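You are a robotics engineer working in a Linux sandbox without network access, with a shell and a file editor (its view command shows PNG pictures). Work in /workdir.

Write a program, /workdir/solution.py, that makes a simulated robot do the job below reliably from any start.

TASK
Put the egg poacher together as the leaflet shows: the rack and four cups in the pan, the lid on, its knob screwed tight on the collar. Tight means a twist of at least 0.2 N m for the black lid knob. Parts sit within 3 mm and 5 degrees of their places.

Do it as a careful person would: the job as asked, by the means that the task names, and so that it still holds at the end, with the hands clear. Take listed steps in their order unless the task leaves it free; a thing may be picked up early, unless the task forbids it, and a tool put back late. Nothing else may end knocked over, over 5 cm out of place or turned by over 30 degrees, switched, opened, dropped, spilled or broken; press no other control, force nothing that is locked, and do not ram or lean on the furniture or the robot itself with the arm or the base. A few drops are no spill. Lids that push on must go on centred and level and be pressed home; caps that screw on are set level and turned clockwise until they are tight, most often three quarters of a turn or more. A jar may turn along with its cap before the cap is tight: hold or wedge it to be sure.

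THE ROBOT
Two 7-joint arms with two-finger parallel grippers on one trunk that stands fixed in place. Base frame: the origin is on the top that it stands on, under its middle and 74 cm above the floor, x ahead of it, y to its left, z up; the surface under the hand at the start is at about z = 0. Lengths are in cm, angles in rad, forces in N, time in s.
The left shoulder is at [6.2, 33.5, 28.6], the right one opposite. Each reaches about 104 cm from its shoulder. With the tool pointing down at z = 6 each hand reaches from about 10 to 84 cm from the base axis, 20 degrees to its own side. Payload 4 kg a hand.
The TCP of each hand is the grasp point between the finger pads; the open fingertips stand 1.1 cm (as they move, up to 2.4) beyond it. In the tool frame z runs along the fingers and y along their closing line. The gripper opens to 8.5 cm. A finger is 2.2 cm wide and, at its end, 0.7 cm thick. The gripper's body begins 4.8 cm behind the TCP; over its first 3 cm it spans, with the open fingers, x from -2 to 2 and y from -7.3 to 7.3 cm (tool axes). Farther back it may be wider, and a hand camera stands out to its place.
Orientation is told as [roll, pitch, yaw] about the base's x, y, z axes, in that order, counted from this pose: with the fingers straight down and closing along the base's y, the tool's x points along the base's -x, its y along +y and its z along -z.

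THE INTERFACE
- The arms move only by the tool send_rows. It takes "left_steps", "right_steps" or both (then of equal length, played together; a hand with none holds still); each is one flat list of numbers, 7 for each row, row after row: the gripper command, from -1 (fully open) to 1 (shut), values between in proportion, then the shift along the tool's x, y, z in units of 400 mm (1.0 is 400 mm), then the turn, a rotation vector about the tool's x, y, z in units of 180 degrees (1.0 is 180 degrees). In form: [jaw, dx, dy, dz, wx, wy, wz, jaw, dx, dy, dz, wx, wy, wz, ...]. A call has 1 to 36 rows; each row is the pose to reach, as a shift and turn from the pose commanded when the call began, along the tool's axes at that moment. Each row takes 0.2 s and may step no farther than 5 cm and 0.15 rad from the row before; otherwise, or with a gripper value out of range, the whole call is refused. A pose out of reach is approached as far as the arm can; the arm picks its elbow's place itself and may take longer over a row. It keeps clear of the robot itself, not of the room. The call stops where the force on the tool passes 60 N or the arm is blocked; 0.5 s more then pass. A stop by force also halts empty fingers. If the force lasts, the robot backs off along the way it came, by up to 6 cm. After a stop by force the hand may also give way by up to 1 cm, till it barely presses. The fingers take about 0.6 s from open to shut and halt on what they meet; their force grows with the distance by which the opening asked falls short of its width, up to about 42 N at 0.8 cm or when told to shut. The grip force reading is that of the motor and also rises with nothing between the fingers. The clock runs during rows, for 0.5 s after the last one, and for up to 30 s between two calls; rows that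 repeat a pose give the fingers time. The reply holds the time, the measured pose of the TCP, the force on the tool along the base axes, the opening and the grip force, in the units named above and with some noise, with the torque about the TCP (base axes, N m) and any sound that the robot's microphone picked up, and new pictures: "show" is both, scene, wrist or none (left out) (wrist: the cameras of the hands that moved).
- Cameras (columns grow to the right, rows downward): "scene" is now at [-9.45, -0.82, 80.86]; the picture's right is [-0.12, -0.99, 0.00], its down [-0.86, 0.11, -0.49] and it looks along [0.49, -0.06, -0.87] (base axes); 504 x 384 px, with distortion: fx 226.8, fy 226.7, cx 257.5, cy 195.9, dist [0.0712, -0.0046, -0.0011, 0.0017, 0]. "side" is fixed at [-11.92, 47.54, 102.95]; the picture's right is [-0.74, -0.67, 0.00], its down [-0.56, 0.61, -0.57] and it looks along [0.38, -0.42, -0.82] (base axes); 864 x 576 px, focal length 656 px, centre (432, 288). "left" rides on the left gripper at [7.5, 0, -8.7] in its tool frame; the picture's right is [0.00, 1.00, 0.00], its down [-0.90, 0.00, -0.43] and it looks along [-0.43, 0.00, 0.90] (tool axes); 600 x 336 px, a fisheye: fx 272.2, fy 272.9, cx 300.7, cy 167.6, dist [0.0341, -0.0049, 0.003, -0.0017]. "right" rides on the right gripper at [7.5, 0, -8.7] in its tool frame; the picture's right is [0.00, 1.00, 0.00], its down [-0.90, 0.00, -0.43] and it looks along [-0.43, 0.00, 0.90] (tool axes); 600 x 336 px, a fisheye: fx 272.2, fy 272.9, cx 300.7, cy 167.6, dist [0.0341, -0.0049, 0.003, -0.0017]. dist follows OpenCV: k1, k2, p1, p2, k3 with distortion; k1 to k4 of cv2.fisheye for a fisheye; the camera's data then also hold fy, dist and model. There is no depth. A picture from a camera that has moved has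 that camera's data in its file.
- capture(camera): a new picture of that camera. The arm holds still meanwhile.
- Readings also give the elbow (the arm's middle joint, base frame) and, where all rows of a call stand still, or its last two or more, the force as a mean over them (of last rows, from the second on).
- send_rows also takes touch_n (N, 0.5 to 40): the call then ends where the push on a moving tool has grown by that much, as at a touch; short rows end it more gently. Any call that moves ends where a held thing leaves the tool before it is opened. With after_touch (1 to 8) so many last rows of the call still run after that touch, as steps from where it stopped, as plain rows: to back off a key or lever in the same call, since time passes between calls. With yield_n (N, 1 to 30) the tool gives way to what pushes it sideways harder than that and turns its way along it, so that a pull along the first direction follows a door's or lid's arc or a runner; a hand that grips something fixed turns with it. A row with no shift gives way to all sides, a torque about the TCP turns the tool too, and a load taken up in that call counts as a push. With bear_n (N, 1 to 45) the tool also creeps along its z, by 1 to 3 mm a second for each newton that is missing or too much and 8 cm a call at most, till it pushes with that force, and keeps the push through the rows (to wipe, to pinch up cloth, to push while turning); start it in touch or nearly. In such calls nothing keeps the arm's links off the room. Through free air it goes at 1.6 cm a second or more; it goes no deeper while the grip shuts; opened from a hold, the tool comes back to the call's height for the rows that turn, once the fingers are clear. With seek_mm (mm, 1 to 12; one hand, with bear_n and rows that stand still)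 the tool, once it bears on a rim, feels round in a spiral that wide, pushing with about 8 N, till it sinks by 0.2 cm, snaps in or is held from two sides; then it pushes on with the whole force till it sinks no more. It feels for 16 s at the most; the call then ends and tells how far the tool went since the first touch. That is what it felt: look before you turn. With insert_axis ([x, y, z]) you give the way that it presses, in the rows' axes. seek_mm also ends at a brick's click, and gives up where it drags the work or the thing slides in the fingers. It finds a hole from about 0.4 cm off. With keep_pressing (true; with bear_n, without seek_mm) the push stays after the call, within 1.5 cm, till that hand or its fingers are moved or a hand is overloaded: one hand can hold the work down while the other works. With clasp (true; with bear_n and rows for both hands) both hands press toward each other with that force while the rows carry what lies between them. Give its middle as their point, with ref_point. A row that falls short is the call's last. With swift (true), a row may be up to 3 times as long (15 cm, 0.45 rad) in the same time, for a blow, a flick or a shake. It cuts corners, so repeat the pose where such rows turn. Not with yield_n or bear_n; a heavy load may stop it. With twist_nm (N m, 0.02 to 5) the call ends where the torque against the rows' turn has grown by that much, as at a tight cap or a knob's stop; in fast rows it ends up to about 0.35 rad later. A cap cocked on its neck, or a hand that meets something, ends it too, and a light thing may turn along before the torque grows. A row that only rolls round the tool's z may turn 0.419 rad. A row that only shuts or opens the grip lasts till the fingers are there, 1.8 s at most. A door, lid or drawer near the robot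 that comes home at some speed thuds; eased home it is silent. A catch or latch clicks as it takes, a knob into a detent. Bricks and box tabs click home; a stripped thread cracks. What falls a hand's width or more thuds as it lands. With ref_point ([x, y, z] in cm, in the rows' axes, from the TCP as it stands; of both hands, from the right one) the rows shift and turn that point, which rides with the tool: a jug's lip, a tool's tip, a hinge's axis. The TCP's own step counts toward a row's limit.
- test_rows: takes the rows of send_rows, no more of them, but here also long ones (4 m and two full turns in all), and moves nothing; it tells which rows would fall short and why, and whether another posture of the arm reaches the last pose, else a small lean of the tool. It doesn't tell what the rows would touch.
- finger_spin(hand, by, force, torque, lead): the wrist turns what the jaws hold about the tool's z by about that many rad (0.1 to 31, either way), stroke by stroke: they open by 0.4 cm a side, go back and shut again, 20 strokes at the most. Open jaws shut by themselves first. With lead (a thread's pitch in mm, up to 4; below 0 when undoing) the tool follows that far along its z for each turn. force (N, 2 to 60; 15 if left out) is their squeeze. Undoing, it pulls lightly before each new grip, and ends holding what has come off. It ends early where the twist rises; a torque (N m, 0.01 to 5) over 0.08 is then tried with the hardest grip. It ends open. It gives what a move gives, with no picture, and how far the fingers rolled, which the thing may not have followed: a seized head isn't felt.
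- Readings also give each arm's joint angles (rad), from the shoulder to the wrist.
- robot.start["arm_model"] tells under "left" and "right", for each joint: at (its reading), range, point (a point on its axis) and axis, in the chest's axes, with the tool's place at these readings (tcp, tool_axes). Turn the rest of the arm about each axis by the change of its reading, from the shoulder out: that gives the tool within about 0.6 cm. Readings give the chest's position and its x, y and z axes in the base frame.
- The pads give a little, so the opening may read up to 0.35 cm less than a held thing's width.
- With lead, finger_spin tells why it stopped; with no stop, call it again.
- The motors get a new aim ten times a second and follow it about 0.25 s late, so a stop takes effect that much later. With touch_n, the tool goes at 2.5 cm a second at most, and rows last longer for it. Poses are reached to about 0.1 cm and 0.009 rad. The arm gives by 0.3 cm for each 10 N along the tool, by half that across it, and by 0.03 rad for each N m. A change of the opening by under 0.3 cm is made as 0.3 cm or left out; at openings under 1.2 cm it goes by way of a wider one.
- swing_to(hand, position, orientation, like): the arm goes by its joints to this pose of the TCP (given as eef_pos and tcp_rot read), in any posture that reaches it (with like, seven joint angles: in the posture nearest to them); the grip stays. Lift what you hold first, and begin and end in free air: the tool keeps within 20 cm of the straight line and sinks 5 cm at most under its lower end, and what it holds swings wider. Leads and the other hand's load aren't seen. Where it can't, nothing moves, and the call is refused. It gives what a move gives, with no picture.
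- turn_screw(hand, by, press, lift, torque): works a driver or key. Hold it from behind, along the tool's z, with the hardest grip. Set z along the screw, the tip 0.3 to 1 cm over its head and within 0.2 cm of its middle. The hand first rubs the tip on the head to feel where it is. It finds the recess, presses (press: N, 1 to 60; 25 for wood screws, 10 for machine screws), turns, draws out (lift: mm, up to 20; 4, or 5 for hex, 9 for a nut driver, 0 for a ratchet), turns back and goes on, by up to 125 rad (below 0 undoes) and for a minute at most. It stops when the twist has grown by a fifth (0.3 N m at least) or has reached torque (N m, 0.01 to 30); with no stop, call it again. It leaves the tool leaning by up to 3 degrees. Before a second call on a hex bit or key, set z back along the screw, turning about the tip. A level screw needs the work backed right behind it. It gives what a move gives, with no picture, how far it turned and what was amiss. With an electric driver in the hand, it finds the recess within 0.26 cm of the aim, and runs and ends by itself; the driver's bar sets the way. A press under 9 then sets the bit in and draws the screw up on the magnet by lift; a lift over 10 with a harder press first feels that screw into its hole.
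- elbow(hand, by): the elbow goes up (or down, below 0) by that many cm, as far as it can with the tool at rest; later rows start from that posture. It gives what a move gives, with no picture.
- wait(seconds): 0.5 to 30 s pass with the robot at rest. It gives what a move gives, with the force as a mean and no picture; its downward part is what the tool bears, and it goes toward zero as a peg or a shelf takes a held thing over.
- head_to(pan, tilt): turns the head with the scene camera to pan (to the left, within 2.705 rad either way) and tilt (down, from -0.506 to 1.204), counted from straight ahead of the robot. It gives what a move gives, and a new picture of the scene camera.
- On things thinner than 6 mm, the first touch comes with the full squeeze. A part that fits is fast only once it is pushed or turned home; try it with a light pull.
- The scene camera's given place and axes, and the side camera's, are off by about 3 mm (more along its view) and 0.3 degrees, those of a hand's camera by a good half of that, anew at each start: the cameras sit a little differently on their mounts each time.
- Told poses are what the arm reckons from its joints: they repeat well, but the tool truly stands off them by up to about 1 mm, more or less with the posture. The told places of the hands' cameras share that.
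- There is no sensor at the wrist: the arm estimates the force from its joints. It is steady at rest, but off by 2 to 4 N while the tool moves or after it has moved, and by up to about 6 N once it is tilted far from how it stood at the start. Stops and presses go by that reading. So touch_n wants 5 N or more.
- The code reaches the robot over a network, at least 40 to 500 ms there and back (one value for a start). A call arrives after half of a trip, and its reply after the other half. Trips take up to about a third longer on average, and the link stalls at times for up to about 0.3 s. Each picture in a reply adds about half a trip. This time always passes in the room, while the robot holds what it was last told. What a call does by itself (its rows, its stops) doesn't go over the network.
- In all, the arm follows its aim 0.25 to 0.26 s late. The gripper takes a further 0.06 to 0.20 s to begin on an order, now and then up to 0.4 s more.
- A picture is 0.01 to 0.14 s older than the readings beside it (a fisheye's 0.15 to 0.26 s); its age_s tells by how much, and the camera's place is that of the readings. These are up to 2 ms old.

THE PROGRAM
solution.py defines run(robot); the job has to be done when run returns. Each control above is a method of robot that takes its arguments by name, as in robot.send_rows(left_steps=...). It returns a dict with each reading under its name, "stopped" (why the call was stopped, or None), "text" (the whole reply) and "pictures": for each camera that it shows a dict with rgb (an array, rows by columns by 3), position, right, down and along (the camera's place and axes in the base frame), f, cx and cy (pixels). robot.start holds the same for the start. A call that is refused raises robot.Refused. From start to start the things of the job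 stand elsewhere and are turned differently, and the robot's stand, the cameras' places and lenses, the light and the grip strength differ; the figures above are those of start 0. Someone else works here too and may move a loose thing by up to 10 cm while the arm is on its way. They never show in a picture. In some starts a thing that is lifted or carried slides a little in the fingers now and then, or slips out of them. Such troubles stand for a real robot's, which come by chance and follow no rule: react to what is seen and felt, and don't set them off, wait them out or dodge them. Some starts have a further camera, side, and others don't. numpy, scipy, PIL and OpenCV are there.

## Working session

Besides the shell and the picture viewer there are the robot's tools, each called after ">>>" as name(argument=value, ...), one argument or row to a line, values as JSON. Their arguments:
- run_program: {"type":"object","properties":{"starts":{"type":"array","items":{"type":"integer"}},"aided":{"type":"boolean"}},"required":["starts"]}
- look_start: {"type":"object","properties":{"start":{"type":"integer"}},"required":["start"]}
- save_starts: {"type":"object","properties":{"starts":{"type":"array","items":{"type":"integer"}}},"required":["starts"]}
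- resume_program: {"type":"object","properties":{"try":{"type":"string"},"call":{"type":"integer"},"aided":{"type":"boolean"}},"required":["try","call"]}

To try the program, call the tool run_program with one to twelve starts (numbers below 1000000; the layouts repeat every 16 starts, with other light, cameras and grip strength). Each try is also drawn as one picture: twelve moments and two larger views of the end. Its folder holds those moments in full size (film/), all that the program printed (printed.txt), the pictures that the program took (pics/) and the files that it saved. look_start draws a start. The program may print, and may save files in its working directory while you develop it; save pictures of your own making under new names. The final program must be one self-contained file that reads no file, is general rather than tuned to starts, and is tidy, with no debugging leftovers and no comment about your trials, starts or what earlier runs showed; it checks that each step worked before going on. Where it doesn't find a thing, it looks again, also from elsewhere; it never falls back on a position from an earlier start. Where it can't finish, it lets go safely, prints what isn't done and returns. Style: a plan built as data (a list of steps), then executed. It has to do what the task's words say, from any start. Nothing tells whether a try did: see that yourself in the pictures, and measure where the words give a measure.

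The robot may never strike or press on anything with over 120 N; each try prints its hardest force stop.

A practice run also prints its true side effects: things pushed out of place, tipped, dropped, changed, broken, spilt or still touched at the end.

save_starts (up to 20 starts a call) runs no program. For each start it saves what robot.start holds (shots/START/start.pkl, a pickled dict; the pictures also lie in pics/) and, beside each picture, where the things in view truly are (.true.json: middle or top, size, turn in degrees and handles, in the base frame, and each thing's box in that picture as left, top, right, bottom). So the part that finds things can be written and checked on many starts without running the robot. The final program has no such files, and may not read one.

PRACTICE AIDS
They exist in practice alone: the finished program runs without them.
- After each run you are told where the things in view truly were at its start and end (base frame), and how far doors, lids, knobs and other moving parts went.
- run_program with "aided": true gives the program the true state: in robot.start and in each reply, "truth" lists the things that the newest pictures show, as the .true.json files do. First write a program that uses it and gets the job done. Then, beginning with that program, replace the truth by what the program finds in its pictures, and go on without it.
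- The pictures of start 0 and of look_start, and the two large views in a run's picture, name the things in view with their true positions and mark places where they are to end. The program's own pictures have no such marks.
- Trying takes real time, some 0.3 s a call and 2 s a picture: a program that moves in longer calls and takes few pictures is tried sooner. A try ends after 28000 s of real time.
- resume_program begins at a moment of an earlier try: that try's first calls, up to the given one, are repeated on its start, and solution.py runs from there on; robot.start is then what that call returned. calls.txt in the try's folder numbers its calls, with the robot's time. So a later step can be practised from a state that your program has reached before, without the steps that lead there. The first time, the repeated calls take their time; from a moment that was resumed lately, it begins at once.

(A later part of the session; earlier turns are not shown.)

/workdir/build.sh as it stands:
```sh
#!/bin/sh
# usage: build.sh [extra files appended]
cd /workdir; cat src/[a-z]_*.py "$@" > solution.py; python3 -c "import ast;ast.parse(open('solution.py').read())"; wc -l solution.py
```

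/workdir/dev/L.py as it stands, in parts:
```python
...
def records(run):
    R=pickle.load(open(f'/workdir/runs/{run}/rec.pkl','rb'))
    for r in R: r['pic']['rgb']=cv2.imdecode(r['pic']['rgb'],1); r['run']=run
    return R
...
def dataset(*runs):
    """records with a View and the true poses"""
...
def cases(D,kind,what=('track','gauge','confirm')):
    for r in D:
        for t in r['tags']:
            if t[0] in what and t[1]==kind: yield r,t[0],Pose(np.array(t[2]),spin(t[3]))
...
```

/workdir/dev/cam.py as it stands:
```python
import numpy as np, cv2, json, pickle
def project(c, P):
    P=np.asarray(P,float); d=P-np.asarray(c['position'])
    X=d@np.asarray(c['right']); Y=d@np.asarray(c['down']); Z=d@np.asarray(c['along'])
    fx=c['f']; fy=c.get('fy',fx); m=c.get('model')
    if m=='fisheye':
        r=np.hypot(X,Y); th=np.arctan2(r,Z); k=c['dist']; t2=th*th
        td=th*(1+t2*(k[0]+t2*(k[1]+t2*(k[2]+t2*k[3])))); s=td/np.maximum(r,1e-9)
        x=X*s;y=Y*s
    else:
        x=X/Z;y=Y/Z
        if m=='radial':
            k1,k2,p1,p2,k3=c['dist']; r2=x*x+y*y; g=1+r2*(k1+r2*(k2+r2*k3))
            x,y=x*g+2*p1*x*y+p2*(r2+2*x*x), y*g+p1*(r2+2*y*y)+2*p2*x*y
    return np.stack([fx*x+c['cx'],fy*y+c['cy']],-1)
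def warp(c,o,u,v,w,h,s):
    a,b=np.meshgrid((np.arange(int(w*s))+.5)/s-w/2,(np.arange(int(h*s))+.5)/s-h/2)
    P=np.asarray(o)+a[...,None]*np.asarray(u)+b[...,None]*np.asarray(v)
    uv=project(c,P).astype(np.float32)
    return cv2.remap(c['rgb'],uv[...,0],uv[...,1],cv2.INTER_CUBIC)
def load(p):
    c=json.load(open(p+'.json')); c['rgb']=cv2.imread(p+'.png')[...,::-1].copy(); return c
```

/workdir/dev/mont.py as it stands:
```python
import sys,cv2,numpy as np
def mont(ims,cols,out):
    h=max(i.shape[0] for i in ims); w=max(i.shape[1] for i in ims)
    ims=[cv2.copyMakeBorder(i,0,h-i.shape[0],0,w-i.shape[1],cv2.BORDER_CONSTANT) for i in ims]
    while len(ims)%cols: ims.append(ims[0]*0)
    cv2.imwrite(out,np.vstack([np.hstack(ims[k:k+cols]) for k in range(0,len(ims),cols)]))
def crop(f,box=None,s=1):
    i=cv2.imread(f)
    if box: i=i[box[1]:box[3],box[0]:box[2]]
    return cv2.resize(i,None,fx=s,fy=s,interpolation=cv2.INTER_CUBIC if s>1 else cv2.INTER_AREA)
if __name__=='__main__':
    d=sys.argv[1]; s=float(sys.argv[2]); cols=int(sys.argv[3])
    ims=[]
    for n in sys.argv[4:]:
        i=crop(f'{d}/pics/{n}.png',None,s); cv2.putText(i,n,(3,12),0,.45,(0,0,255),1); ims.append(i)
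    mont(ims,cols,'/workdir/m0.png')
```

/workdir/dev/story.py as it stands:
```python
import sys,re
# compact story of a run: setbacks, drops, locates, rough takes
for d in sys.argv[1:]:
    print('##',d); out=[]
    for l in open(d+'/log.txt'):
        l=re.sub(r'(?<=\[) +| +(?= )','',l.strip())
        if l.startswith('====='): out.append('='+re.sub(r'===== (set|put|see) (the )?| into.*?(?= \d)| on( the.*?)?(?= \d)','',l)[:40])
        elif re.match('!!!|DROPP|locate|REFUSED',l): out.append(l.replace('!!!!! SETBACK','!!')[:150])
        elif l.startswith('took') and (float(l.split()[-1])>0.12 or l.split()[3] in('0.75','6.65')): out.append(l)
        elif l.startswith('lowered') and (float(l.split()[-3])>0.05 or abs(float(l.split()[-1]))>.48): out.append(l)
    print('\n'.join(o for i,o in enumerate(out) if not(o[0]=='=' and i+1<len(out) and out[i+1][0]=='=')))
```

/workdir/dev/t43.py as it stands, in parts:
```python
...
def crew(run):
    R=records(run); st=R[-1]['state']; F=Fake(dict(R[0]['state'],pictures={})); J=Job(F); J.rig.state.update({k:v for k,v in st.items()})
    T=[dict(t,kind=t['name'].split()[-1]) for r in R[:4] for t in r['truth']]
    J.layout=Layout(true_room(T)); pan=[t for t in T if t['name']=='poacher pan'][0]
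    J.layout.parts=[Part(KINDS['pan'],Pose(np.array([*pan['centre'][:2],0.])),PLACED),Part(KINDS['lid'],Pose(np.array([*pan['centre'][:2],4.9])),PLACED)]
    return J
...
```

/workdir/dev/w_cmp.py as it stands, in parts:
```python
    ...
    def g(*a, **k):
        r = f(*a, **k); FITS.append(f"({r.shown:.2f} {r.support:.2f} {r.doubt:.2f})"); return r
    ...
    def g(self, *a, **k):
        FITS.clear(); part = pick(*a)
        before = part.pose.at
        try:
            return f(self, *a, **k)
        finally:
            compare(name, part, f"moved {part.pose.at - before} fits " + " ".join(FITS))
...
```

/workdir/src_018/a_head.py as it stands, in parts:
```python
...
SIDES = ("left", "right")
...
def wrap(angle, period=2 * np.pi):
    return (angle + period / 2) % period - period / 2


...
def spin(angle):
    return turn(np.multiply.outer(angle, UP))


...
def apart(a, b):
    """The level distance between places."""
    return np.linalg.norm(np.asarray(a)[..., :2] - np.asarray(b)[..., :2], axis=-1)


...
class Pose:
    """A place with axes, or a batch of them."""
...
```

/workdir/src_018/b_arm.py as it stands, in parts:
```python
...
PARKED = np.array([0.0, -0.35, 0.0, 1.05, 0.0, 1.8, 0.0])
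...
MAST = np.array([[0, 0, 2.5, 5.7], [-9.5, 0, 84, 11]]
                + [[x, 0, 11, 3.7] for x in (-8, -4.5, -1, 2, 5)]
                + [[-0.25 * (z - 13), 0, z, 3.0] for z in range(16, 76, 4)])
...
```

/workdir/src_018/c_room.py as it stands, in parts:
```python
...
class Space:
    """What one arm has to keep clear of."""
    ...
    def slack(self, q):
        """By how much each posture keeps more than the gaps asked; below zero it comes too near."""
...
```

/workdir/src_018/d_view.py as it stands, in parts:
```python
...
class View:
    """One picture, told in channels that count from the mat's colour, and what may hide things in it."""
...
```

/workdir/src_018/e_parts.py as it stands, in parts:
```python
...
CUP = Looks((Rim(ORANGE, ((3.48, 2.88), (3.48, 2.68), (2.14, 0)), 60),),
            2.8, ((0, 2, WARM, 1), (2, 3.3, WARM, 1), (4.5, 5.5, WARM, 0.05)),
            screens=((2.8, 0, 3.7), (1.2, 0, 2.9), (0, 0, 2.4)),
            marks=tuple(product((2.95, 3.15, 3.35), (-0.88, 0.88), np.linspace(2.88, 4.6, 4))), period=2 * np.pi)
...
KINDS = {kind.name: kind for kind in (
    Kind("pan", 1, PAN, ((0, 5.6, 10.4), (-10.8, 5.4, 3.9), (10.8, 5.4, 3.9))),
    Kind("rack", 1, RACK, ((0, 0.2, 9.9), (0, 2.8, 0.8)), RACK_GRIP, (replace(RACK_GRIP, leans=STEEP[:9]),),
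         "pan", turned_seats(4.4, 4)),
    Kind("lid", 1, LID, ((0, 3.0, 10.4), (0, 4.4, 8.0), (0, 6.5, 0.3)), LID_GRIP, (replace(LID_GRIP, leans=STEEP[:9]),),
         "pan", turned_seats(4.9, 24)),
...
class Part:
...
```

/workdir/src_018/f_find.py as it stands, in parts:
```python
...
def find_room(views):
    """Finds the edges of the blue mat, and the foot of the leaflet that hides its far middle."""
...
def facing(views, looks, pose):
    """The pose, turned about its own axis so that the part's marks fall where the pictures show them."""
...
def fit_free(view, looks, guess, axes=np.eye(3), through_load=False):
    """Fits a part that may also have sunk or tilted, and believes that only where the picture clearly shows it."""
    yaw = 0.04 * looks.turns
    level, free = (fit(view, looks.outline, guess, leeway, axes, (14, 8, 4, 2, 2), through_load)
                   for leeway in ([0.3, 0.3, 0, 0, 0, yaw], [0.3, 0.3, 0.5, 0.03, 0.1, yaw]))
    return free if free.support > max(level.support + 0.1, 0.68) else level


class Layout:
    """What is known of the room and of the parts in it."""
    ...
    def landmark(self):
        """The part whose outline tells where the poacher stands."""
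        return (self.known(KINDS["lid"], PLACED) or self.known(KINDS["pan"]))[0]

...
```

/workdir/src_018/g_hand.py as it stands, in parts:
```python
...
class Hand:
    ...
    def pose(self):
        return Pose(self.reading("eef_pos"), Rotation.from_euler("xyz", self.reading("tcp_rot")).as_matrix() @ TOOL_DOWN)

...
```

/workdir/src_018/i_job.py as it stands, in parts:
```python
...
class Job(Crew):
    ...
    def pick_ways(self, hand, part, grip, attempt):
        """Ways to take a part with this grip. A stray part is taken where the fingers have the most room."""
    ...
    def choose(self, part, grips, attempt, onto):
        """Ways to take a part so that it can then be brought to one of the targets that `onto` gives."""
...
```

```bash
cd /workdir/dev; cat L.py | head -80; cat > t46.py <<'E'
# why no way for the dropped knobs of run 018
from t43 import *
import sys
def case(run,k=-1):
    R=records(run); J=crew(run)
    tag=[t for r in R for t in r['tags'] if t[0]=='locate'][k]
    J.layout=Layout(find_room([View(r['pic'] if not isinstance(r['pic']['rgb'],np.ndarray) or r['pic']['rgb'].ndim==3 else {**r['pic'],'rgb':cv2.imdecode(r['pic']['rgb'],1)},MAST) for r in R[:4] if r['cam'] in('scene','side')]))
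    J.layout.parts=[Part(KINDS[n],Pose(at,ax),st) for n,at,ax,st,me in tag[3]]
    p=[q for q,t in zip(J.layout.parts,tag[3]) if t[4]][0]
    T=[t for r in R[:4] for t in r['truth'] if 'leaflet' in t['name']]
    print(run,J.layout.room,T[0]['centre'],p.pose.at,p.pose.tilt,J.layout.landmark().pose.at,J.layout.parts[0].pose.yaw)
    for h in SIDES: J.rig.state[h+'_joint angles']=PARKED
    return J,p
if __name__=='__main__':
  for run in ('018_start85','018_start91'):
    J,p=case(run)
    for gap in (3,2,1,0.3):
        L.S.ROOM_GAP=gap if hasattr(L,'S') else None
        Space.slack.__globals__['ROOM_GAP']=gap
        print(gap,[[len(J.pick_ways(h,p,g,2)) for h in J.hands] for g in p.kind.rough_grips],len(list(J.choose(p,p.kind.rough_grips,2,J.onto_mat))))
E
sed -i 's/^        L.S.ROOM_GAP.*//' t46.py; cd ..; ./build.sh; cd dev; python3 t46.py
```

```text
import glob,json,pickle,sys,time
sys.path.insert(0,'/workdir/dev')
exec(''.join(open(f).read() for f in sorted(glob.glob('/workdir/src/[a-z]_*.py'))))
from cam import load
from mont import mont
np.set_printoptions(precision=2,suppress=True,linewidth=160)
def start(s): return pickle.load(open(f'/workdir/shots/{s}/start.pkl','rb'))
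def truth(s):
    T={}
    for f in glob.glob(f'/workdir/shots/{s}/pics/*.true.json'):
        for t in json.load(open(f))['things']: T[(t['name'],tuple(t['centre']))]=t
    return [dict(t,kind=t['name'].split()[-1]) for t in T.values() if 'poach' in t['name'] or ' lid ' in t['name']]
def arms(st):
    chest=Pose(np.array(st['chest position']),np.array(st['chest axes']).T)
    return {h:Arm(st['arm_model'][h],chest) for h in SIDES}
def records(run):
    R=pickle.load(open(f'/workdir/runs/{run}/rec.pkl','rb'))
    for r in R: r['pic']['rgb']=cv2.imdecode(r['pic']['rgb'],1); r['run']=run
    return R
def tool_of(st,h): return Pose(np.array(st[h+'_eef_pos']),Rotation.from_euler('xyz',st[h+'_tcp_rot']).as_matrix()@TOOL_DOWN)
def outlines(): return {k:v.looks.outline for k,v in KINDS.items()}
def overlay(view,outline,pose,scale=3,size=None,through=False,gamma=1):
    t=Trace.of(view,outline,pose,2,through); px=view.project(t.points) if t else []; o,f=t.offsets(2) if t else ([],[])
    im=np.ascontiguousarray(np.asarray(view.camera['rgb'])[...,::-1])
    if gamma!=1: im=(255*(im/255.)**gamma).astype('uint8')
    if not len(px): px=view.project(pose.at[None]); o=[]
    lo,hi=px.min(0)-10,px.max(0)+10
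    if size: scale=size/max(hi-lo); c=(lo+hi)/2; lo=c-size/scale/2; hi=c+size/scale/2
    M=np.array([[scale,0,-lo[0]*scale],[0,scale,-lo[1]*scale]]); im=cv2.warpAffine(im,M,tuple(np.round((hi-lo)*scale).astype(int).tolist()),flags=cv2.INTER_CUBIC)
    for p,oo,ff in zip(px,o,f): cv2.circle(im,tuple(np.round((p-lo)*scale*16).astype(int).tolist()),20,(0,255,0) if ff and abs(oo)<1.2 else (0,0,255),-1,cv2.LINE_AA,4)
    return im
def dataset(*runs):
    """records with a View and the true poses"""
    out=[]
    for run in runs:
        R=records(run); A=arms(R[0]['state'])
        mount={h:best_of([camera_mount(View(r['pic'],NOTHING),r['state'][h+'_gripper_width']) for r in R if r['cam']==h and r['state'][h+'_gripper_width']>8.3][:4]).pose for h in SIDES}
        for r in R[4:]:
            st=r['state']; B=[MAST]
            for h in SIDES: B+=[A[h].base,*(b[0] for b in A[h].balls(np.array([st[h+'_joint angles']]),hand_balls(st[h+'_gripper_width'])))]
            v=r['view']=View(r['pic'],np.vstack(B),mount.get(r['cam']) or Pose(np.zeros(3)))
            r['true']=[(t['name'].split()[-1],t) for t in r['truth'] or () if t['name'].split()[-1] in KINDS and ('poach' in t['name'] or ' lid ' in t['name'])]
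            if r['cam'] in r['loads']:
                k,at,ax=r['loads'][r['cam']]; v.held=Part(KINDS[k],tool_of(st,r['cam'])@Pose(at,ax).inverse())
            out.append(r)
    return out
def cases(D,kind,what=('track','gauge','confirm')):
    for r in D:
        for t in r['tags']:
            if t[0] in what and t[1]==kind: yield r,t[0],Pose(np.array(t[2]),spin(t[3]))
def crop(r,at,half,size=450,gamma=.7):
    v=r['view']; c=v.project(np.array([at]))[0]; d=np.linalg.norm(at-v.eye.at); h=half/d*v.camera['f']; s=size/2/h
    im=np.ascontiguousarray(np.asarray(v.camera['rgb'])[...,::-1]); im=(255*(im/255.)**gamma).astype('uint8')
    M=np.array([[s,0,size/2-c[0]*s],[0,s,size/2-c[1]*s]])
    return cv2.warpAffine(im,M,(size,size),flags=cv2.INTER_CUBIC),lambda P:np.round((v.project(np.array(P,float))*s+M[:,2])).astype(int)
def start_views(s):
    st=start(s); A=arms(st); B=[MAST]
    for h in SIDES: B+=[A[h].base,*(b[0] for b in A[h].balls(np.array([st[h+'_joint angles']]),hand_balls(st[h+'_gripper_width'])))]
    return {c:View(p,np.vstack(B)) for c,p in st['pictures'].items()}
def true_room(T):
    lf=[t for t in T if t['kind']=='leaflet'][0]['centre']
    return Room(lf[1]-60,lf[1]+60,-8,lf[0]+12,np.array([lf[0]-9.65,lf[1],0]))
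def loc_case(c):
    """layout, part, views and the true stray thing of a recorded locate case"""
    views=[]
    for pic,balls,at in c['views']:
        v=View({**pic,'rgb':cv2.imdecode(pic['rgb'],1)},balls); v.eye=Pose(at,v.eye.axes); views.append(v)
    lay=Layout(None)
    for k,at,ax,state,me in c['parts']:
        lay.parts.append(Part(KINDS[k],Pose(at,ax),state))
        if me: part=lay.parts[-1]
    T=[t for k,t in c['true'] if k==c['kind']]
    for p in lay.known(part.kind):
        if p is not part and T:
            d=[np.linalg.norm(t['centre']-p.pose.place([p.kind.top/2*UP])[0]) for t in T]
            if min(d)<1.5: T.pop(int(np.argmin(d)))
    return lay,part,views,(T[0] if T else None)
1779 solution.py
018_start85 Room(right=np.float64(-51.5), left=np.float64(68.5), near=np.float64(-9.0), far=np.float64(79.0), leaflet=array([57.5,  6. ,  0. ])) [66.6, 6.1, 13.3] [ 54.85 -10.38   2.77] 3.095899696113355 [39.07  9.73  4.9 ] -1.5576667335996843
3 [[0, 0], [0, 0]] 0
2 [[0, 0], [0, 0]] 0
1 [[202, 170], [0, 0]] 35
0.3 [[406, 359], [0, 0]] 35
018_start91 Room(right=np.float64(-76.0), left=np.float64(43.0), near=np.float64(-14.0), far=np.float64(73.0), leaflet=array([ 52. , -15.5,   0. ])) [61.8, -15.6, 13.3] [ 46.89 -34.2    2.02] 1.7004823170085641 [ 30.36 -15.56   4.9 ] -1.5681838202808036
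3 [[0, 0], [0, 0]] 0
2 [[62, 19], [0, 0]] 73
1 [[62, 32], [0, 0]] 85
0.3 [[62, 32], [0, 0]] 85
```

```bash
cd /workdir/runs; grep -h "confirm cup\|gauge cup\|took cup\|DROPPING cup\|SETBACK the cup\|=====" 018_start92/log.txt | cut -c1-200 | head -40; echo; grep -h "confirm cup" 01[78]_*/log.txt | grep -o "yaw [-0-9.]*" | awk '{printf "%s ", $2}'
```

```text
===== find the pan and the parts 0.0
===== set the rack into the pan 35.4
===== set cup 1 into the rack 219.3
    took cup grip 0.45 reads 0.44 28.4 lean 0.15 tilt 0.01
    gauge cup true [28.  42.8  2. ] belief-true [-0.03 -0.06  0.02] yaw 0.3 tilt 0.4 / 0 moved [-0.03 -0.06  0.01] fits (0.69 0.90 0.02)
    gauge cup true [39.1  5.6  8. ] belief-true [0.03 0.1  0.03] yaw 0.1 tilt 0.1 / 0 moved [-0.02  0.01  0.  ] fits (0.69 0.90 0.02)
    confirm cup true [39.2  5.7  2.1] belief-true [ 0.  0. -0.] yaw -0.7 tilt 0.0 / 0 moved [ 0.05 -0.03 -0.01] fits (1.00 0.95 0.02)
===== set cup 2 into the rack 260.1
    took cup grip 6.65 reads 6.7 23.8 lean 0.15 tilt 0.00
    took cup grip 0.45 reads 0.44 28.9 lean 0.00 tilt 0.00
    gauge cup true [24.  -6.1  2. ] belief-true [-0.03 -0.05 -0.  ] yaw -0.2 tilt 0.0 / 0 moved [-0.07 -0.03 -0.  ] fits (0.67 1.00 0.02)
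    gauge cup true [31.7 13.2  8.1] belief-true [-0.01 -0.02  0.04] yaw 0.3 tilt 0.1 / 0 moved [ 0.04 -0.01 -0.  ] fits (0.67 0.95 0.02)
    confirm cup true [31.6 13.1  2.1] belief-true [ 0.01  0.03 -0.  ] yaw 0.5 tilt 0.0 / 0 moved [ 0.04  0.04 -0.08] fits (0.92 0.98 0.02)
===== set cup 3 into the rack 360.6
    took cup grip 0.75 reads 0.81 31.9 lean 0.49 tilt 0.01
    took cup grip 0.45 reads 0.44 28.3 lean 0.00 tilt 0.00
    gauge cup true [24.3 -6.3  2. ] belief-true [-0.05  0.15  0.07] yaw -0.2 tilt 0.1 / 0 moved [ 0.08 -0.02 -0.  ] fits (0.67 0.98 0.02)
    DROPPING cup over [41.35  9.42 11.21]
!!!!! SETBACK the cup slipped out of the fingers
    took cup grip 0.75 reads 0.89 31.7 lean 0.35 tilt 0.86
    took cup grip 0.45 reads 0.44 28.1 lean 0.00 tilt 0.00
    gauge cup true [24.1 -6.2  2.1] belief-true [-0.04  0.22 -0.04] yaw -0.2 tilt 0.0 / 0 moved [0.04 0.17 0.  ] fits (0.67 1.00 0.02)
    gauge cup true [39.2 13.   8.1] belief-true [-0.13  0.06 -0.1 ] yaw 0.1 tilt 0.3 / 0 moved [-0.01  0.17  0.  ] fits (0.63 0.82 0.02)
    confirm cup true [39.2 13.1  2.1] belief-true [-0.04  0.09 -0.  ] yaw -0.4 tilt 0.0 / 0 moved [0.03 0.02 0.05] fits (0.92 0.98 0.02)
===== set cup 4 into the rack 666.6
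    took cup grip 0.75 reads 0.85 31.8 lean 0.50 tilt 0.01
    took cup grip 0.45 reads 0.44 28.7 lean 0.00 tilt 0.00
    gauge cup true [24.2 -6.1  2. ] belief-true [-0.    0.17  0.02] yaw -0.5 tilt 0.0 / 0 moved [ 0.06  0.04 -0.  ] fits (0.68 0.98 0.01)
    gauge cup true [31.7  5.7  8.1] belief-true [-0.05  0.04 -0.02] yaw -0.1 tilt 0.1 / 0 moved [-0.01  0.22 -0.  ] fits (0.67 0.90 0.02)
    confirm cup true [31.6  5.4  2.1] belief-true [-0.05  0.21 -0.  ] yaw -0.6 tilt 0.0 / 0 moved [-0.05  0.08  0.04] fits (0.92 0.96 0.02)
===== see that all four cups sit in the rack 791.9
    confirm cup true [31.6  5.4  2.1] belief-true [-0.04  0.24 -0.  ] yaw -0.9 tilt 0.0 / 0 moved [0. 0. 0.] fits (1.00 0.97 0.03)
    confirm cup true [39.2 13.1  2.1] belief-true [-0.15  0.04 -0.  ] yaw 0.1 tilt 0.0 / 0 moved [0. 0. 0.] fits (1.00 0.93 0.04)
    confirm cup true [31.7 13.   2.1] belief-true [-0.15  0.14 -0.  ] yaw 0.1 tilt 0.0 / 0 moved [0. 0. 0.] fits (1.00 0.95 0.03)
    confirm cup true [39.3  5.5  2.1] belief-true [-0.25  0.15 -0.  ] yaw 0.1 tilt 0.0 / 0 moved [0. 0. 0.] fits (1.00 0.95 0.03)
===== put the lid on 797.4
===== put the collar on the lid's stud 1021.6
===== put the knob on the stud 1076.7
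===== let go and take the hands away 1360.8

0.6 -0.5 -0.4 -0.4 -0.7 0.3 -0.7 0.3 -0.3 -0.7 -0.3 -0.6 -0.3 -0.3 -0.3 -0.3 0.4 -0.2 0.9 0.2 1.2 0.2 0.2 0.2 0.6 -1.0 -0.1 0.4 0.3 0.3 0.3 -0.7 0.3 0.4 -0.4 -0.4 -0.0 1.0 -0.0 -0.0 0.4 -0.3 -0.0 0.3 -0.4 0.6 0.6 0.6 -0.1 -0.4 0.5 0.3 0.7 -0.3 -0.3 0.7 -0.6 0.3 -0.1 0.5 0.3 0.3 -0.7 0.3 -0.6 -0.5 0.8 -0.1 -0.7 -0.7 1.3 0.3 0.3 -0.4 0.3 -0.1 -0.1 0.9 -0.1 -0.1 -0.3 -0.3 0.3 0.4 -0.6 0.4 0.4 -0.6 -0.7 0.3 0.6 0.4 0.1 -0.9 0.1 0.1 0.0 -0.0 -0.1 0.0 -0.0 -0.0 -0.0 -0.0 -0.2 -0.1 0.1 0.3 0.8 -0.2 -0.2 0.8 -0.6 0.2 0.5 -0.3 0.1 0.1 0.1 -0.9 0.4 0.0 0.3 0.6 0.9 -1.1 0.9 -0.1 -0.2 -0.4 0.2 -0.7 0.4 -0.6 -0.6 -0.6 -0.1 -0.8 0.0 0.2 0.8 -0.2 -0.2 -0.2 -0.0 -0.3 -0.1 -0.5 2.5 -0.5 3.5 -0.5 0.7 -0.4 0.4 0.2 1.0 -0.0 -0.0 -0.0 -0.7 0.5 -0.4 -0.6 -0.9 0.1 0.1 0.1 0.5 -0.2 0.2 -0.3 -2.3 -0.3 0.7 -0.3 -0.6 0.3 -0.4 0.3 -0.1 -0.1 0.9 -0.1 -0.2 0.3 0.3 0.3 0.2 0.2 0.2 0.2 
```

```bash
cd /workdir/runs; python3 ../dev/story.py 018_start92 018_start93 | grep -v "found no way\|fell short (stopped in row 4" | cut -c1-160; cd ../dev; cat > t47.py <<'E'
from L import *
for run in ('018_start92','018_start93'):
    R=records(run); last=None
    for r in R:
        c=sorted((round(t['centre'][0]),round(t['centre'][1]),t['yaw']) for t in r['truth'] or () if t['name'].endswith('cup') and t['centre'][2]>4 and t['centre'][2]<4.6)
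        if len(c)==4 and [x[2] for x in c]!=last: print(run,r['n'],r['state']['time_s'],c); last=[x[2] for x in c]
E
python3 t47.py
```

```text
## 018_start92
=rack 35.4
DROPPING rack over [30.06 9.57 10.49]
!! the rack slipped out of the fingers
locate rack near [30.09 9.6 0. ] support 0.85 mid [30.11 9.66 6.95] tilt/yaw [0. 91.] true ([30.1, 9.6, 7.0], 0, -90.0)
locate rack near [45.01 53.99 -0.06] support 1.00 mid [45.06 53.97 1.4 ] tilt/yaw [0. 30.] true ([45.1, 54.0, 1.4], 0, 29.0)
=cup 2 260.1
took cup grip 6.65 reads 6.7 23.8 lean 0.15 tilt 0.00
=cup 3 360.6
took cup grip 0.75 reads 0.81 31.9 lean 0.49 tilt 0.01
DROPPING cup over [41.35 9.42 11.21]
!! the cup slipped out of the fingers
locate cup near [41.35 9.4 0. ] support 0.75 mid [39.19 12.98 5.71] tilt/yaw [49. -149.] true ([39.3, 12.9, 5.7], 48, -148.0)
locate cup near [35.43 9.35 0. ] support 0.83 mid [39.24 13.02 5.66] tilt/yaw [49. -149.] true ([39.3, 12.9, 5.7], 48, -148.0)
took cup grip 0.75 reads 0.89 31.7 lean 0.35 tilt 0.86
lowered [24. -6. 0.] tilt 0.00 short 0.86
locate cup near [24.11 -5.94 0.85] support 0.97 mid [24.07 -6.14 2.3 ] tilt/yaw [0. -147.] true ([24.1, -6.2, 2.3], 0, -149.0)
=cup 4 666.6
took cup grip 0.75 reads 0.85 31.8 lean 0.50 tilt 0.01
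lowered [24. -6. 0.] tilt 0.00 short 0.57
locate cup near [23.97 -5.99 0.59] support 0.97 mid [24.2 -6.05 2.31] tilt/yaw [0. 4.] true ([24.2, -6.1, 2.3], 0, 4.0)
=lid 797.4
DROPPING lid over [28.86 11.46 11.16]
!! the lid slipped out of the fingers
locate lid near [28.88 11.48 0. ] support 0.67 mid [25.51 12.42 7.04] tilt/yaw [25. -90.] true ([25.7, 12.3, 7.0], 25, -57.0)
locate lid near [35.21 9.45 0. ] support 0.60 mid [25.58 12.35 7.03] tilt/yaw [25. 145.] true ([25.7, 12.3, 7.0], 25, -57.0)
took lid grip 0.55 reads 0.55 30.5 lean 0.31 tilt 0.44
locate lid near [39. -26.97 0.08] support 0.94 mid [38.98 -27.06 3.25] tilt/yaw [0. 28.] true ([39.0, -27.2, 3.3], 0, -145.0)
=collar 1021.6
=knob 1076.7
DROPPING knob beside [48.44 9.91 8.16]
!! the knob slipped out of the fingers
locate knob near [48.36 10. 0. ] support 1.00 mid [50.07 17.48 1.36] tilt/yaw [178. -94.] true ([50.1, 17.5, 1.4], 180, -73.0)
took knob grip 3.55 reads 3.55 31.5 lean 0.87 tilt 3.10
lowered [36.84 -15. 1.08] tilt 1.22 short 0.08
locate knob near [36.93 -14.98 1.16] support 0.99 mid [38.15 -14.89 1.56] tilt/yaw [71. 79.] true ([38.1, -15.0, 1.6], 70, -23.0)
took knob grip 3.55 reads 3.59 32.4 lean 0.47 tilt 1.23
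locate knob near [39.05 -15.14 0.06] support 0.99 mid [38.93 -14.96 1.4 ] tilt/yaw [0. -112.] true ([38.9, -15.1, 1.4], 0, -2.0)
====== let go and take the hands away 136
## 018_start93
=rack 40.3
DROPPING rack over [36.15 3.58 10.46]
!! the rack slipped out of the fingers
locate rack near [36.16 3.61 0. ] support 0.88 mid [36.25 3.56 7. ] tilt/yaw [0. -44.] true ([36.2, 3.6, 7.0], 0, -135.0)
locate rack near [42.07 32.98 0.01] support 1.00 mid [42.16 32.94 1.4 ] tilt/yaw [0. 61.] true ([42.1, 33.0, 1.4], 0, -120.0)
=cup 2 306.5
=cup 4 425.0
DROPPING cup over [31.65 -5.99 11.2 ]
!! the cup slipped out of the fingers
locate cup near [31.66 -6. 0. ] support 0.85 mid [31.17 -4.01 7.27] tilt/yaw [8. 50.] true ([31.2, -4.0, 7.3], 8, 48.0)
took cup grip 6.65 reads 6.69 20.5 lean 0.14 tilt 0.15
locate cup near [39. 21.07 0.09] support 0.97 mid [39.24 21.03 2.31] tilt/yaw [0. -5.] true ([39.1, 21.1, 2.3], 0, -4.0)
=lid 660.0
DROPPING lid over [35.03 -7.01 11.25]
!! the lid slipped out of the fingers
locate lid near [35.1 -7. 0. ] support 0.44 mid [34.52 -10.66 7.3 ] tilt/yaw [16. 71.] true ([34.1, -11.1, 6.9], 24, -17.0)
locate lid near [38.12 -0.99 0. ] support 0.32 mid [35.85 -8.1 7.8 ] tilt/yaw [4. 161.] true ([34.1, -11.1, 6.9], 24, -17.0)
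took lid grip 0.55 reads 0.55 33.7 lean 0.19 tilt 0.28
locate lid near [39.06 38.93 0.27] support 0.97 mid [39.29 39.58 3.25] tilt/yaw [0. 59.] true ([39.3, 39.6, 3.3], 0, 124.0)
=collar 982.7
=knob 1047.0
DROPPING knob beside [41.08 9.76 7.17]
!! the knob slipped out of the fingers
locate knob near [41.04 9.75 0. ] support 1.00 mid [33.78 15.46 1.59] tilt/yaw [66. 38.] true ([33.8, 15.5, 1.6], 67, 157.0)
took knob grip 3.55 reads 3.55 34.5 lean 0.76 tilt 1.16
locate knob near [39.04 21.09 0.04] support 1.00 mid [39.1 21.02 1.4 ] tilt/yaw [0. 29.] true ([39.1, 21.1, 1.4], 0, 61.0)
====== let go and take the hands away 126
018_start92 360 766.0 [(24, -6, 4.0), (32, 13, 135.0), (39, 6, -45.0), (39, 13, 45.0)]
018_start92 373 791.9 [(32, 5, -134.0), (32, 13, 135.0), (39, 6, -45.0), (39, 13, 45.0)]
018_start92 398 827.4 [(32, 6, -144.0), (32, 13, 135.0), (39, 6, -45.0), (39, 13, 45.0)]
018_start93 218 455.4 [(24, 32, 35.0), (35, -5, -130.0), (42, -4, -41.0), (42, 3, 50.0)]
018_start93 276 626.5 [(35, -5, -128.0), (39, 21, -5.0), (42, -4, -41.0), (42, 3, 50.0)]
018_start93 289 652.8 [(34, 2, 140.0), (35, -5, -128.0), (42, -4, -41.0), (42, 3, 50.0)]
018_start93 314 699.1 [(34, 2, 140.0), (35, -5, -128.0), (42, -4, -40.0), (42, 3, 50.0)]
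018_start93 389 907.0 [(34, 2, 140.0), (35, -5, -128.0), (42, -4, -35.0), (42, 3, 50.0)]
```

```bash
cd /workdir/dev; cat > t48.py <<'E'
# accuracy of the cup's yaw as read on its seat
from L import *
from multiprocessing import Pool
def one(run):
    out=[]
    for r in dataset(run):
        n=sum(t[0]=='confirm' for t in r['tags'])
        for _,_,p in cases([r],'cup',('confirm',)):
            if abs(p.at[2]-2.1)>.3: continue
            v=r['view']; v.held=None
            f=fit_free(v,CUP,p); g=facing([v],CUP,f.pose)
            out.append((n,np.degrees(wrap(g.yaw-p.yaw))))
    return out
runs=[p.split('/')[-1] for p in sorted(glob.glob('/workdir/runs/01[78]_*'))]
O=np.array(sum(Pool(8).map(one,runs),[]))
for n in (1,4):
    e=O[O[:,0]==n,1]; print(n,len(e),np.sort(e.round(0)).astype(int).tolist())
E
nproc; python3 t48.py
```

```text
2
1 96 [-31, -15, -13, -8, -8, -8, -6, -6, -6, -6, -6, -6, -6, -6, -6, -6, -4, -4, -4, -4, -4, -4, -1, -1, -1, -1, -1, -1, -1, -1, -1, -1, -1, -1, -1, -1, -1, -1, -1, -1, -1, -1, -1, 1, 1, 1, 1, 1, 1, 1, 1, 1, 1, 1, 1, 1, 1, 1, 1, 1, 1, 1, 1, 1, 1, 3, 3, 3, 3, 3, 3, 3, 3, 3, 3, 3, 3, 3, 3, 3, 6, 6, 6, 6, 6, 6, 6, 6, 8, 8, 8, 8, 8, 8, 8, 8]
4 96 [-6, -6, -4, -4, -4, -1, -1, -1, -1, -1, -1, -1, -1, -1, -1, -1, -1, -1, -1, -1, -1, -1, -1, -1, -1, -1, -1, -1, -1, -1, -1, -1, -1, -1, -1, -1, -1, -1, -1, -1, -1, -1, -1, -1, -1, -1, 1, 1, 1, 1, 1, 1, 1, 1, 1, 1, 1, 1, 1, 1, 1, 1, 1, 1, 1, 1, 1, 1, 1, 1, 1, 1, 1, 1, 1, 1, 1, 1, 1, 1, 1, 1, 1, 1, 1, 1, 1, 1, 1, 3, 3, 3, 6, 6, 10, 13]
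```

```bash
cd /workdir/dev; cat > t49.py <<'E'
# accuracy of the seated cups' yaw from three slanting views
from L import *
from multiprocessing import Pool
def one(run):
    out=[]; D=dataset(run)
    for i,r in enumerate(D):
        for t in r['tags']:
            if t[0]=='locate' and t[1] in('cup',):
                pan=[p for p in t[3] if p[0]=='pan'][0][1]
                if apart(pan,t[2])>9: continue
                V=[d['view'] for d in D[i-2:i+1]]
                for v in V: v.held=None
                for k,T in r['true']:
                    if k=='cup' and abs(T['centre'][2]-4.4)<.15 and T['tilt']<3:
                        p=Pose(np.array([*T['centre'][:2],2.1]),spin(np.radians(T['yaw'])))
                        out.append(np.degrees(wrap(facing(V,CUP,p).yaw-p.yaw)))
    return out
runs=[p.split('/')[-1] for p in sorted(glob.glob('/workdir/runs/01[68]_*'))]
e=np.array(sum(Pool(2).map(one,runs),[])); print(len(e),np.sort(e.round(0)).astype(int).tolist())
E
python3 t49.py
```

```text
267 [-159, -155, -118, -118, -102, -93, -86, -84, -72, -54, -22, -15, -13, -13, -10, -8, -8, -8, -6, -6, -4, -4, -4, -4, -4, -4, -4, -4, -4, -4, -1, -1, -1, -1, -1, -1, -1, -1, -1, -1, -1, -1, -1, -1, -1, -1, -1, -1, -1, -1, -1, -1, -1, -1, -1, -1, -1, -1, -1, -1, -1, -1, -1, -1, -1, -1, -1, -1, -1, -1, -1, -1, -1, -1, -1, -1, -1, -1, -1, -1, -1, -1, -1, -1, -1, -1, -1, -1, -1, -1, -1, -1, -1, -1, -1, -1, -1, -1, -1, -1, -1, -1, -1, -1, -1, -1, -1, -1, -1, -1, -1, -1, -1, -1, -1, -1, -1, -1, -1, -1, -1, -1, -1, -1, -1, -1, -1, 1, 1, 1, 1, 1, 1, 1, 1, 1, 1, 1, 1, 1, 1, 1, 1, 1, 1, 1, 1, 1, 1, 1, 1, 1, 1, 1, 1, 1, 1, 1, 1, 1, 1, 1, 1, 1, 1, 1, 1, 1, 1, 1, 1, 1, 1, 1, 1, 1, 1, 1, 1, 1, 1, 1, 1, 1, 1, 1, 1, 1, 1, 1, 1, 1, 1, 1, 1, 1, 1, 1, 1, 1, 1, 1, 1, 1, 1, 1, 1, 1, 1, 1, 1, 1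, 1, 1, 1, 1, 1, 1, 1, 1, 1, 3, 3, 3, 3, 3, 3, 3, 3, 3, 3, 3, 3, 3, 3, 3, 3, 3, 3, 3, 3, 6, 6, 6, 6, 6, 6, 6, 10, 26, 26, 29, 29, 29, 31, 31, 31, 31, 33, 33, 33, 33, 61, 65, 113, 166, 180]
```

```bash
cd /workdir/runs; grep -n -B14 -A12 "short 3.81" 018_start91/log.txt | cut -c1-220
```

```text
235-    track cup true [36. 15.  0.] belief-true [-0.   -0.06  0.  ] yaw -1.3 tilt 0.0 / 0 moved [0.02 0.03 0.  ] fits (0.87 0.96 0.02)
236-267 520.0 send_ r 1  [34.22, 12.25, 8.5] [0.0, 0.007, -0.562] w 2.16 0.2 F [-1.3, 0.3, -2.0] Mz 0.03  
237-268 521.9 send_ r 6 {'touch_n': 8.0} [34.48, 12.31, 5.57] [0.002, -0.002, -0.564] w 2.16 0.0 F [0.4, 1.8, 0.3] Mz 0.12  
238-269 523.9 send_ r 1  [34.44, 12.28, 5.67] [0.005, -0.002, -0.571] w 0.43 21.0 F [0.6, 1.0, 4.9] Mz 0.08  
239-270 525.2 send_ r 3  [34.42, 12.3, 7.54] [0.002, -0.002, -0.572] w 0.43 21.2 F [-0.7, 1.7, -3.5] Mz -0.01  
240-    took cup grip 0.45 reads 0.43 21.2 lean 0.00 tilt 0.00
241-    gauge cup true [36.1 15.   1.8] belief-true [-0.04 -0.07  0.06] yaw 0.6 tilt 0.2 / 0 moved [ 0.09 -0.01  0.  ] fits (0.67 1.00 0.01)
242-273 528.0 send_ r 3  [34.35, 12.28, 16.15] [0.0, -0.002, -0.572] w 0.47 21.5 F [-0.2, 2.7, -4.1] Mz 0.03  
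243-274 533.7 swing r 0.04  [24.5, -9.78, 16.79] [0.003, 0.0, -2.367] w 0.47 21.1 F [0.0, 2.5, -1.4] Mz -0.09  
244-275 535.0 send_ r 2  [24.46, -9.78, 13.75] [0.003, -0.002, -2.367] w 0.47 20.6 F [-0.8, 0.8, 0.1] Mz 0.13  
245-    gauge cup true [ 26.3 -11.5   6.3] belief-true [ 0.38 -0.47  1.8 ] yaw -0.2 tilt 0.1 / 16 moved [0. 0. 0.] fits (0.65 0.18 0.06) (0.60 0.11 0.09) (0.70 0.37 0.04) (0.51 0.10 0.12) (0.77 0.07 0.05)
246-    track pan true [ 30.4 -15.6   0. ] belief-true [0.05 0.05 0.  ] yaw 0.1 tilt 0.0 / 0 moved [-0.01  0.15  0.  ] fits (0.82 0.87 0.02)
247-278 537.4 send_ r 1  [24.44, -9.65, 13.74] [0.004, -0.002, -2.358] w 0.47 21.1 F [0.4, -0.3, -1.2] Mz 0.06  
248-280 541.4 send_ r 27 {'touch_n': 6.0} [24.46, -9.6, 11.55] [0.004, -0.002, -2.358] w 0.47 20.7 F [-0.7, 3.4, 0.1] Mz 0.1 stopped in row 11 (right hand): the force on the tool changed by as much as was asked; the 
249:    lowered [ 26.7  -11.81   2.1 ] tilt 0.00 short 3.81
250-!!!!! SETBACK the cup came to rest +3.8 cm off its seat's height
251-281 542.6 send_ r 2  [24.49, -9.56, 16.78] [0.007, -0.007, -2.358] w 0.47 21.0 F [-0.4, 0.8, -2.9] Mz 0.11  
252-282 543.9 send_ r 2  [24.45, -9.62, 13.74] [0.003, 0.002, -2.358] w 0.47 21.1 F [-1.7, 0.6, -0.7] Mz 0.13  
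253-    gauge cup true [ 26.3 -11.3   6.4] belief-true [ 0.4  -0.47  1.69] yaw 0.3 tilt 0.3 / 16 moved [0. 0. 0.] fits (0.67 0.15 0.05) (0.59 0.08 0.11) (0.72 0.34 0.05) (0.55 0.09 0.08) (0.83 0.08 0.11)
254-    track pan true [ 30.4 -15.6   0. ] belief-true [0.05 0.04 0.  ] yaw 0.1 tilt 0.0 / 0 moved [ 0.   -0.01  0.  ] fits (0.84 0.87 0.02)
255-285 546.5 send_ r 1  [24.42, -9.7, 13.78] [0.003, 0.002, -2.358] w 0.47 20.9 F [-1.3, 0.2, -3.6] Mz 0.04  
256-287 550.9 send_ r 27 {'touch_n': 6.0} [24.43, -9.6, 11.15] [0.005, -0.005, -2.363] w 0.47 21.0 F [-0.3, 1.3, -1.5] Mz 0.07 stopped in row 13 (right hand): the force on the tool changed by as much as was asked; the 
257-    lowered [ 26.7  -11.82   2.1 ] tilt 0.00 short 3.41
258-!!!!! SETBACK the cup came to rest +3.4 cm off its seat's height
259-288 552.0 send_ r 2  [24.46, -9.69, 16.88] [0.005, -0.003, -2.363] w 0.47 20.4 F [-0.7, 1.7, -4.1] Mz 0.0  
260-289 555.1 swing r 0.05  [32.83, 14.97, 16.02] [0.007, 0.0, -1.576] w 0.47 21.0 F [0.0, 1.2, -1.4] Mz -0.06  
261-290 559.0 send_ r 16 {'touch_n': 10.0} [32.92, 14.96, 8.25] [0.005, -0.001, -1.578] w 0.47 20.5 F [-2.2, 1.8, -2.6] Mz 0.07  
```

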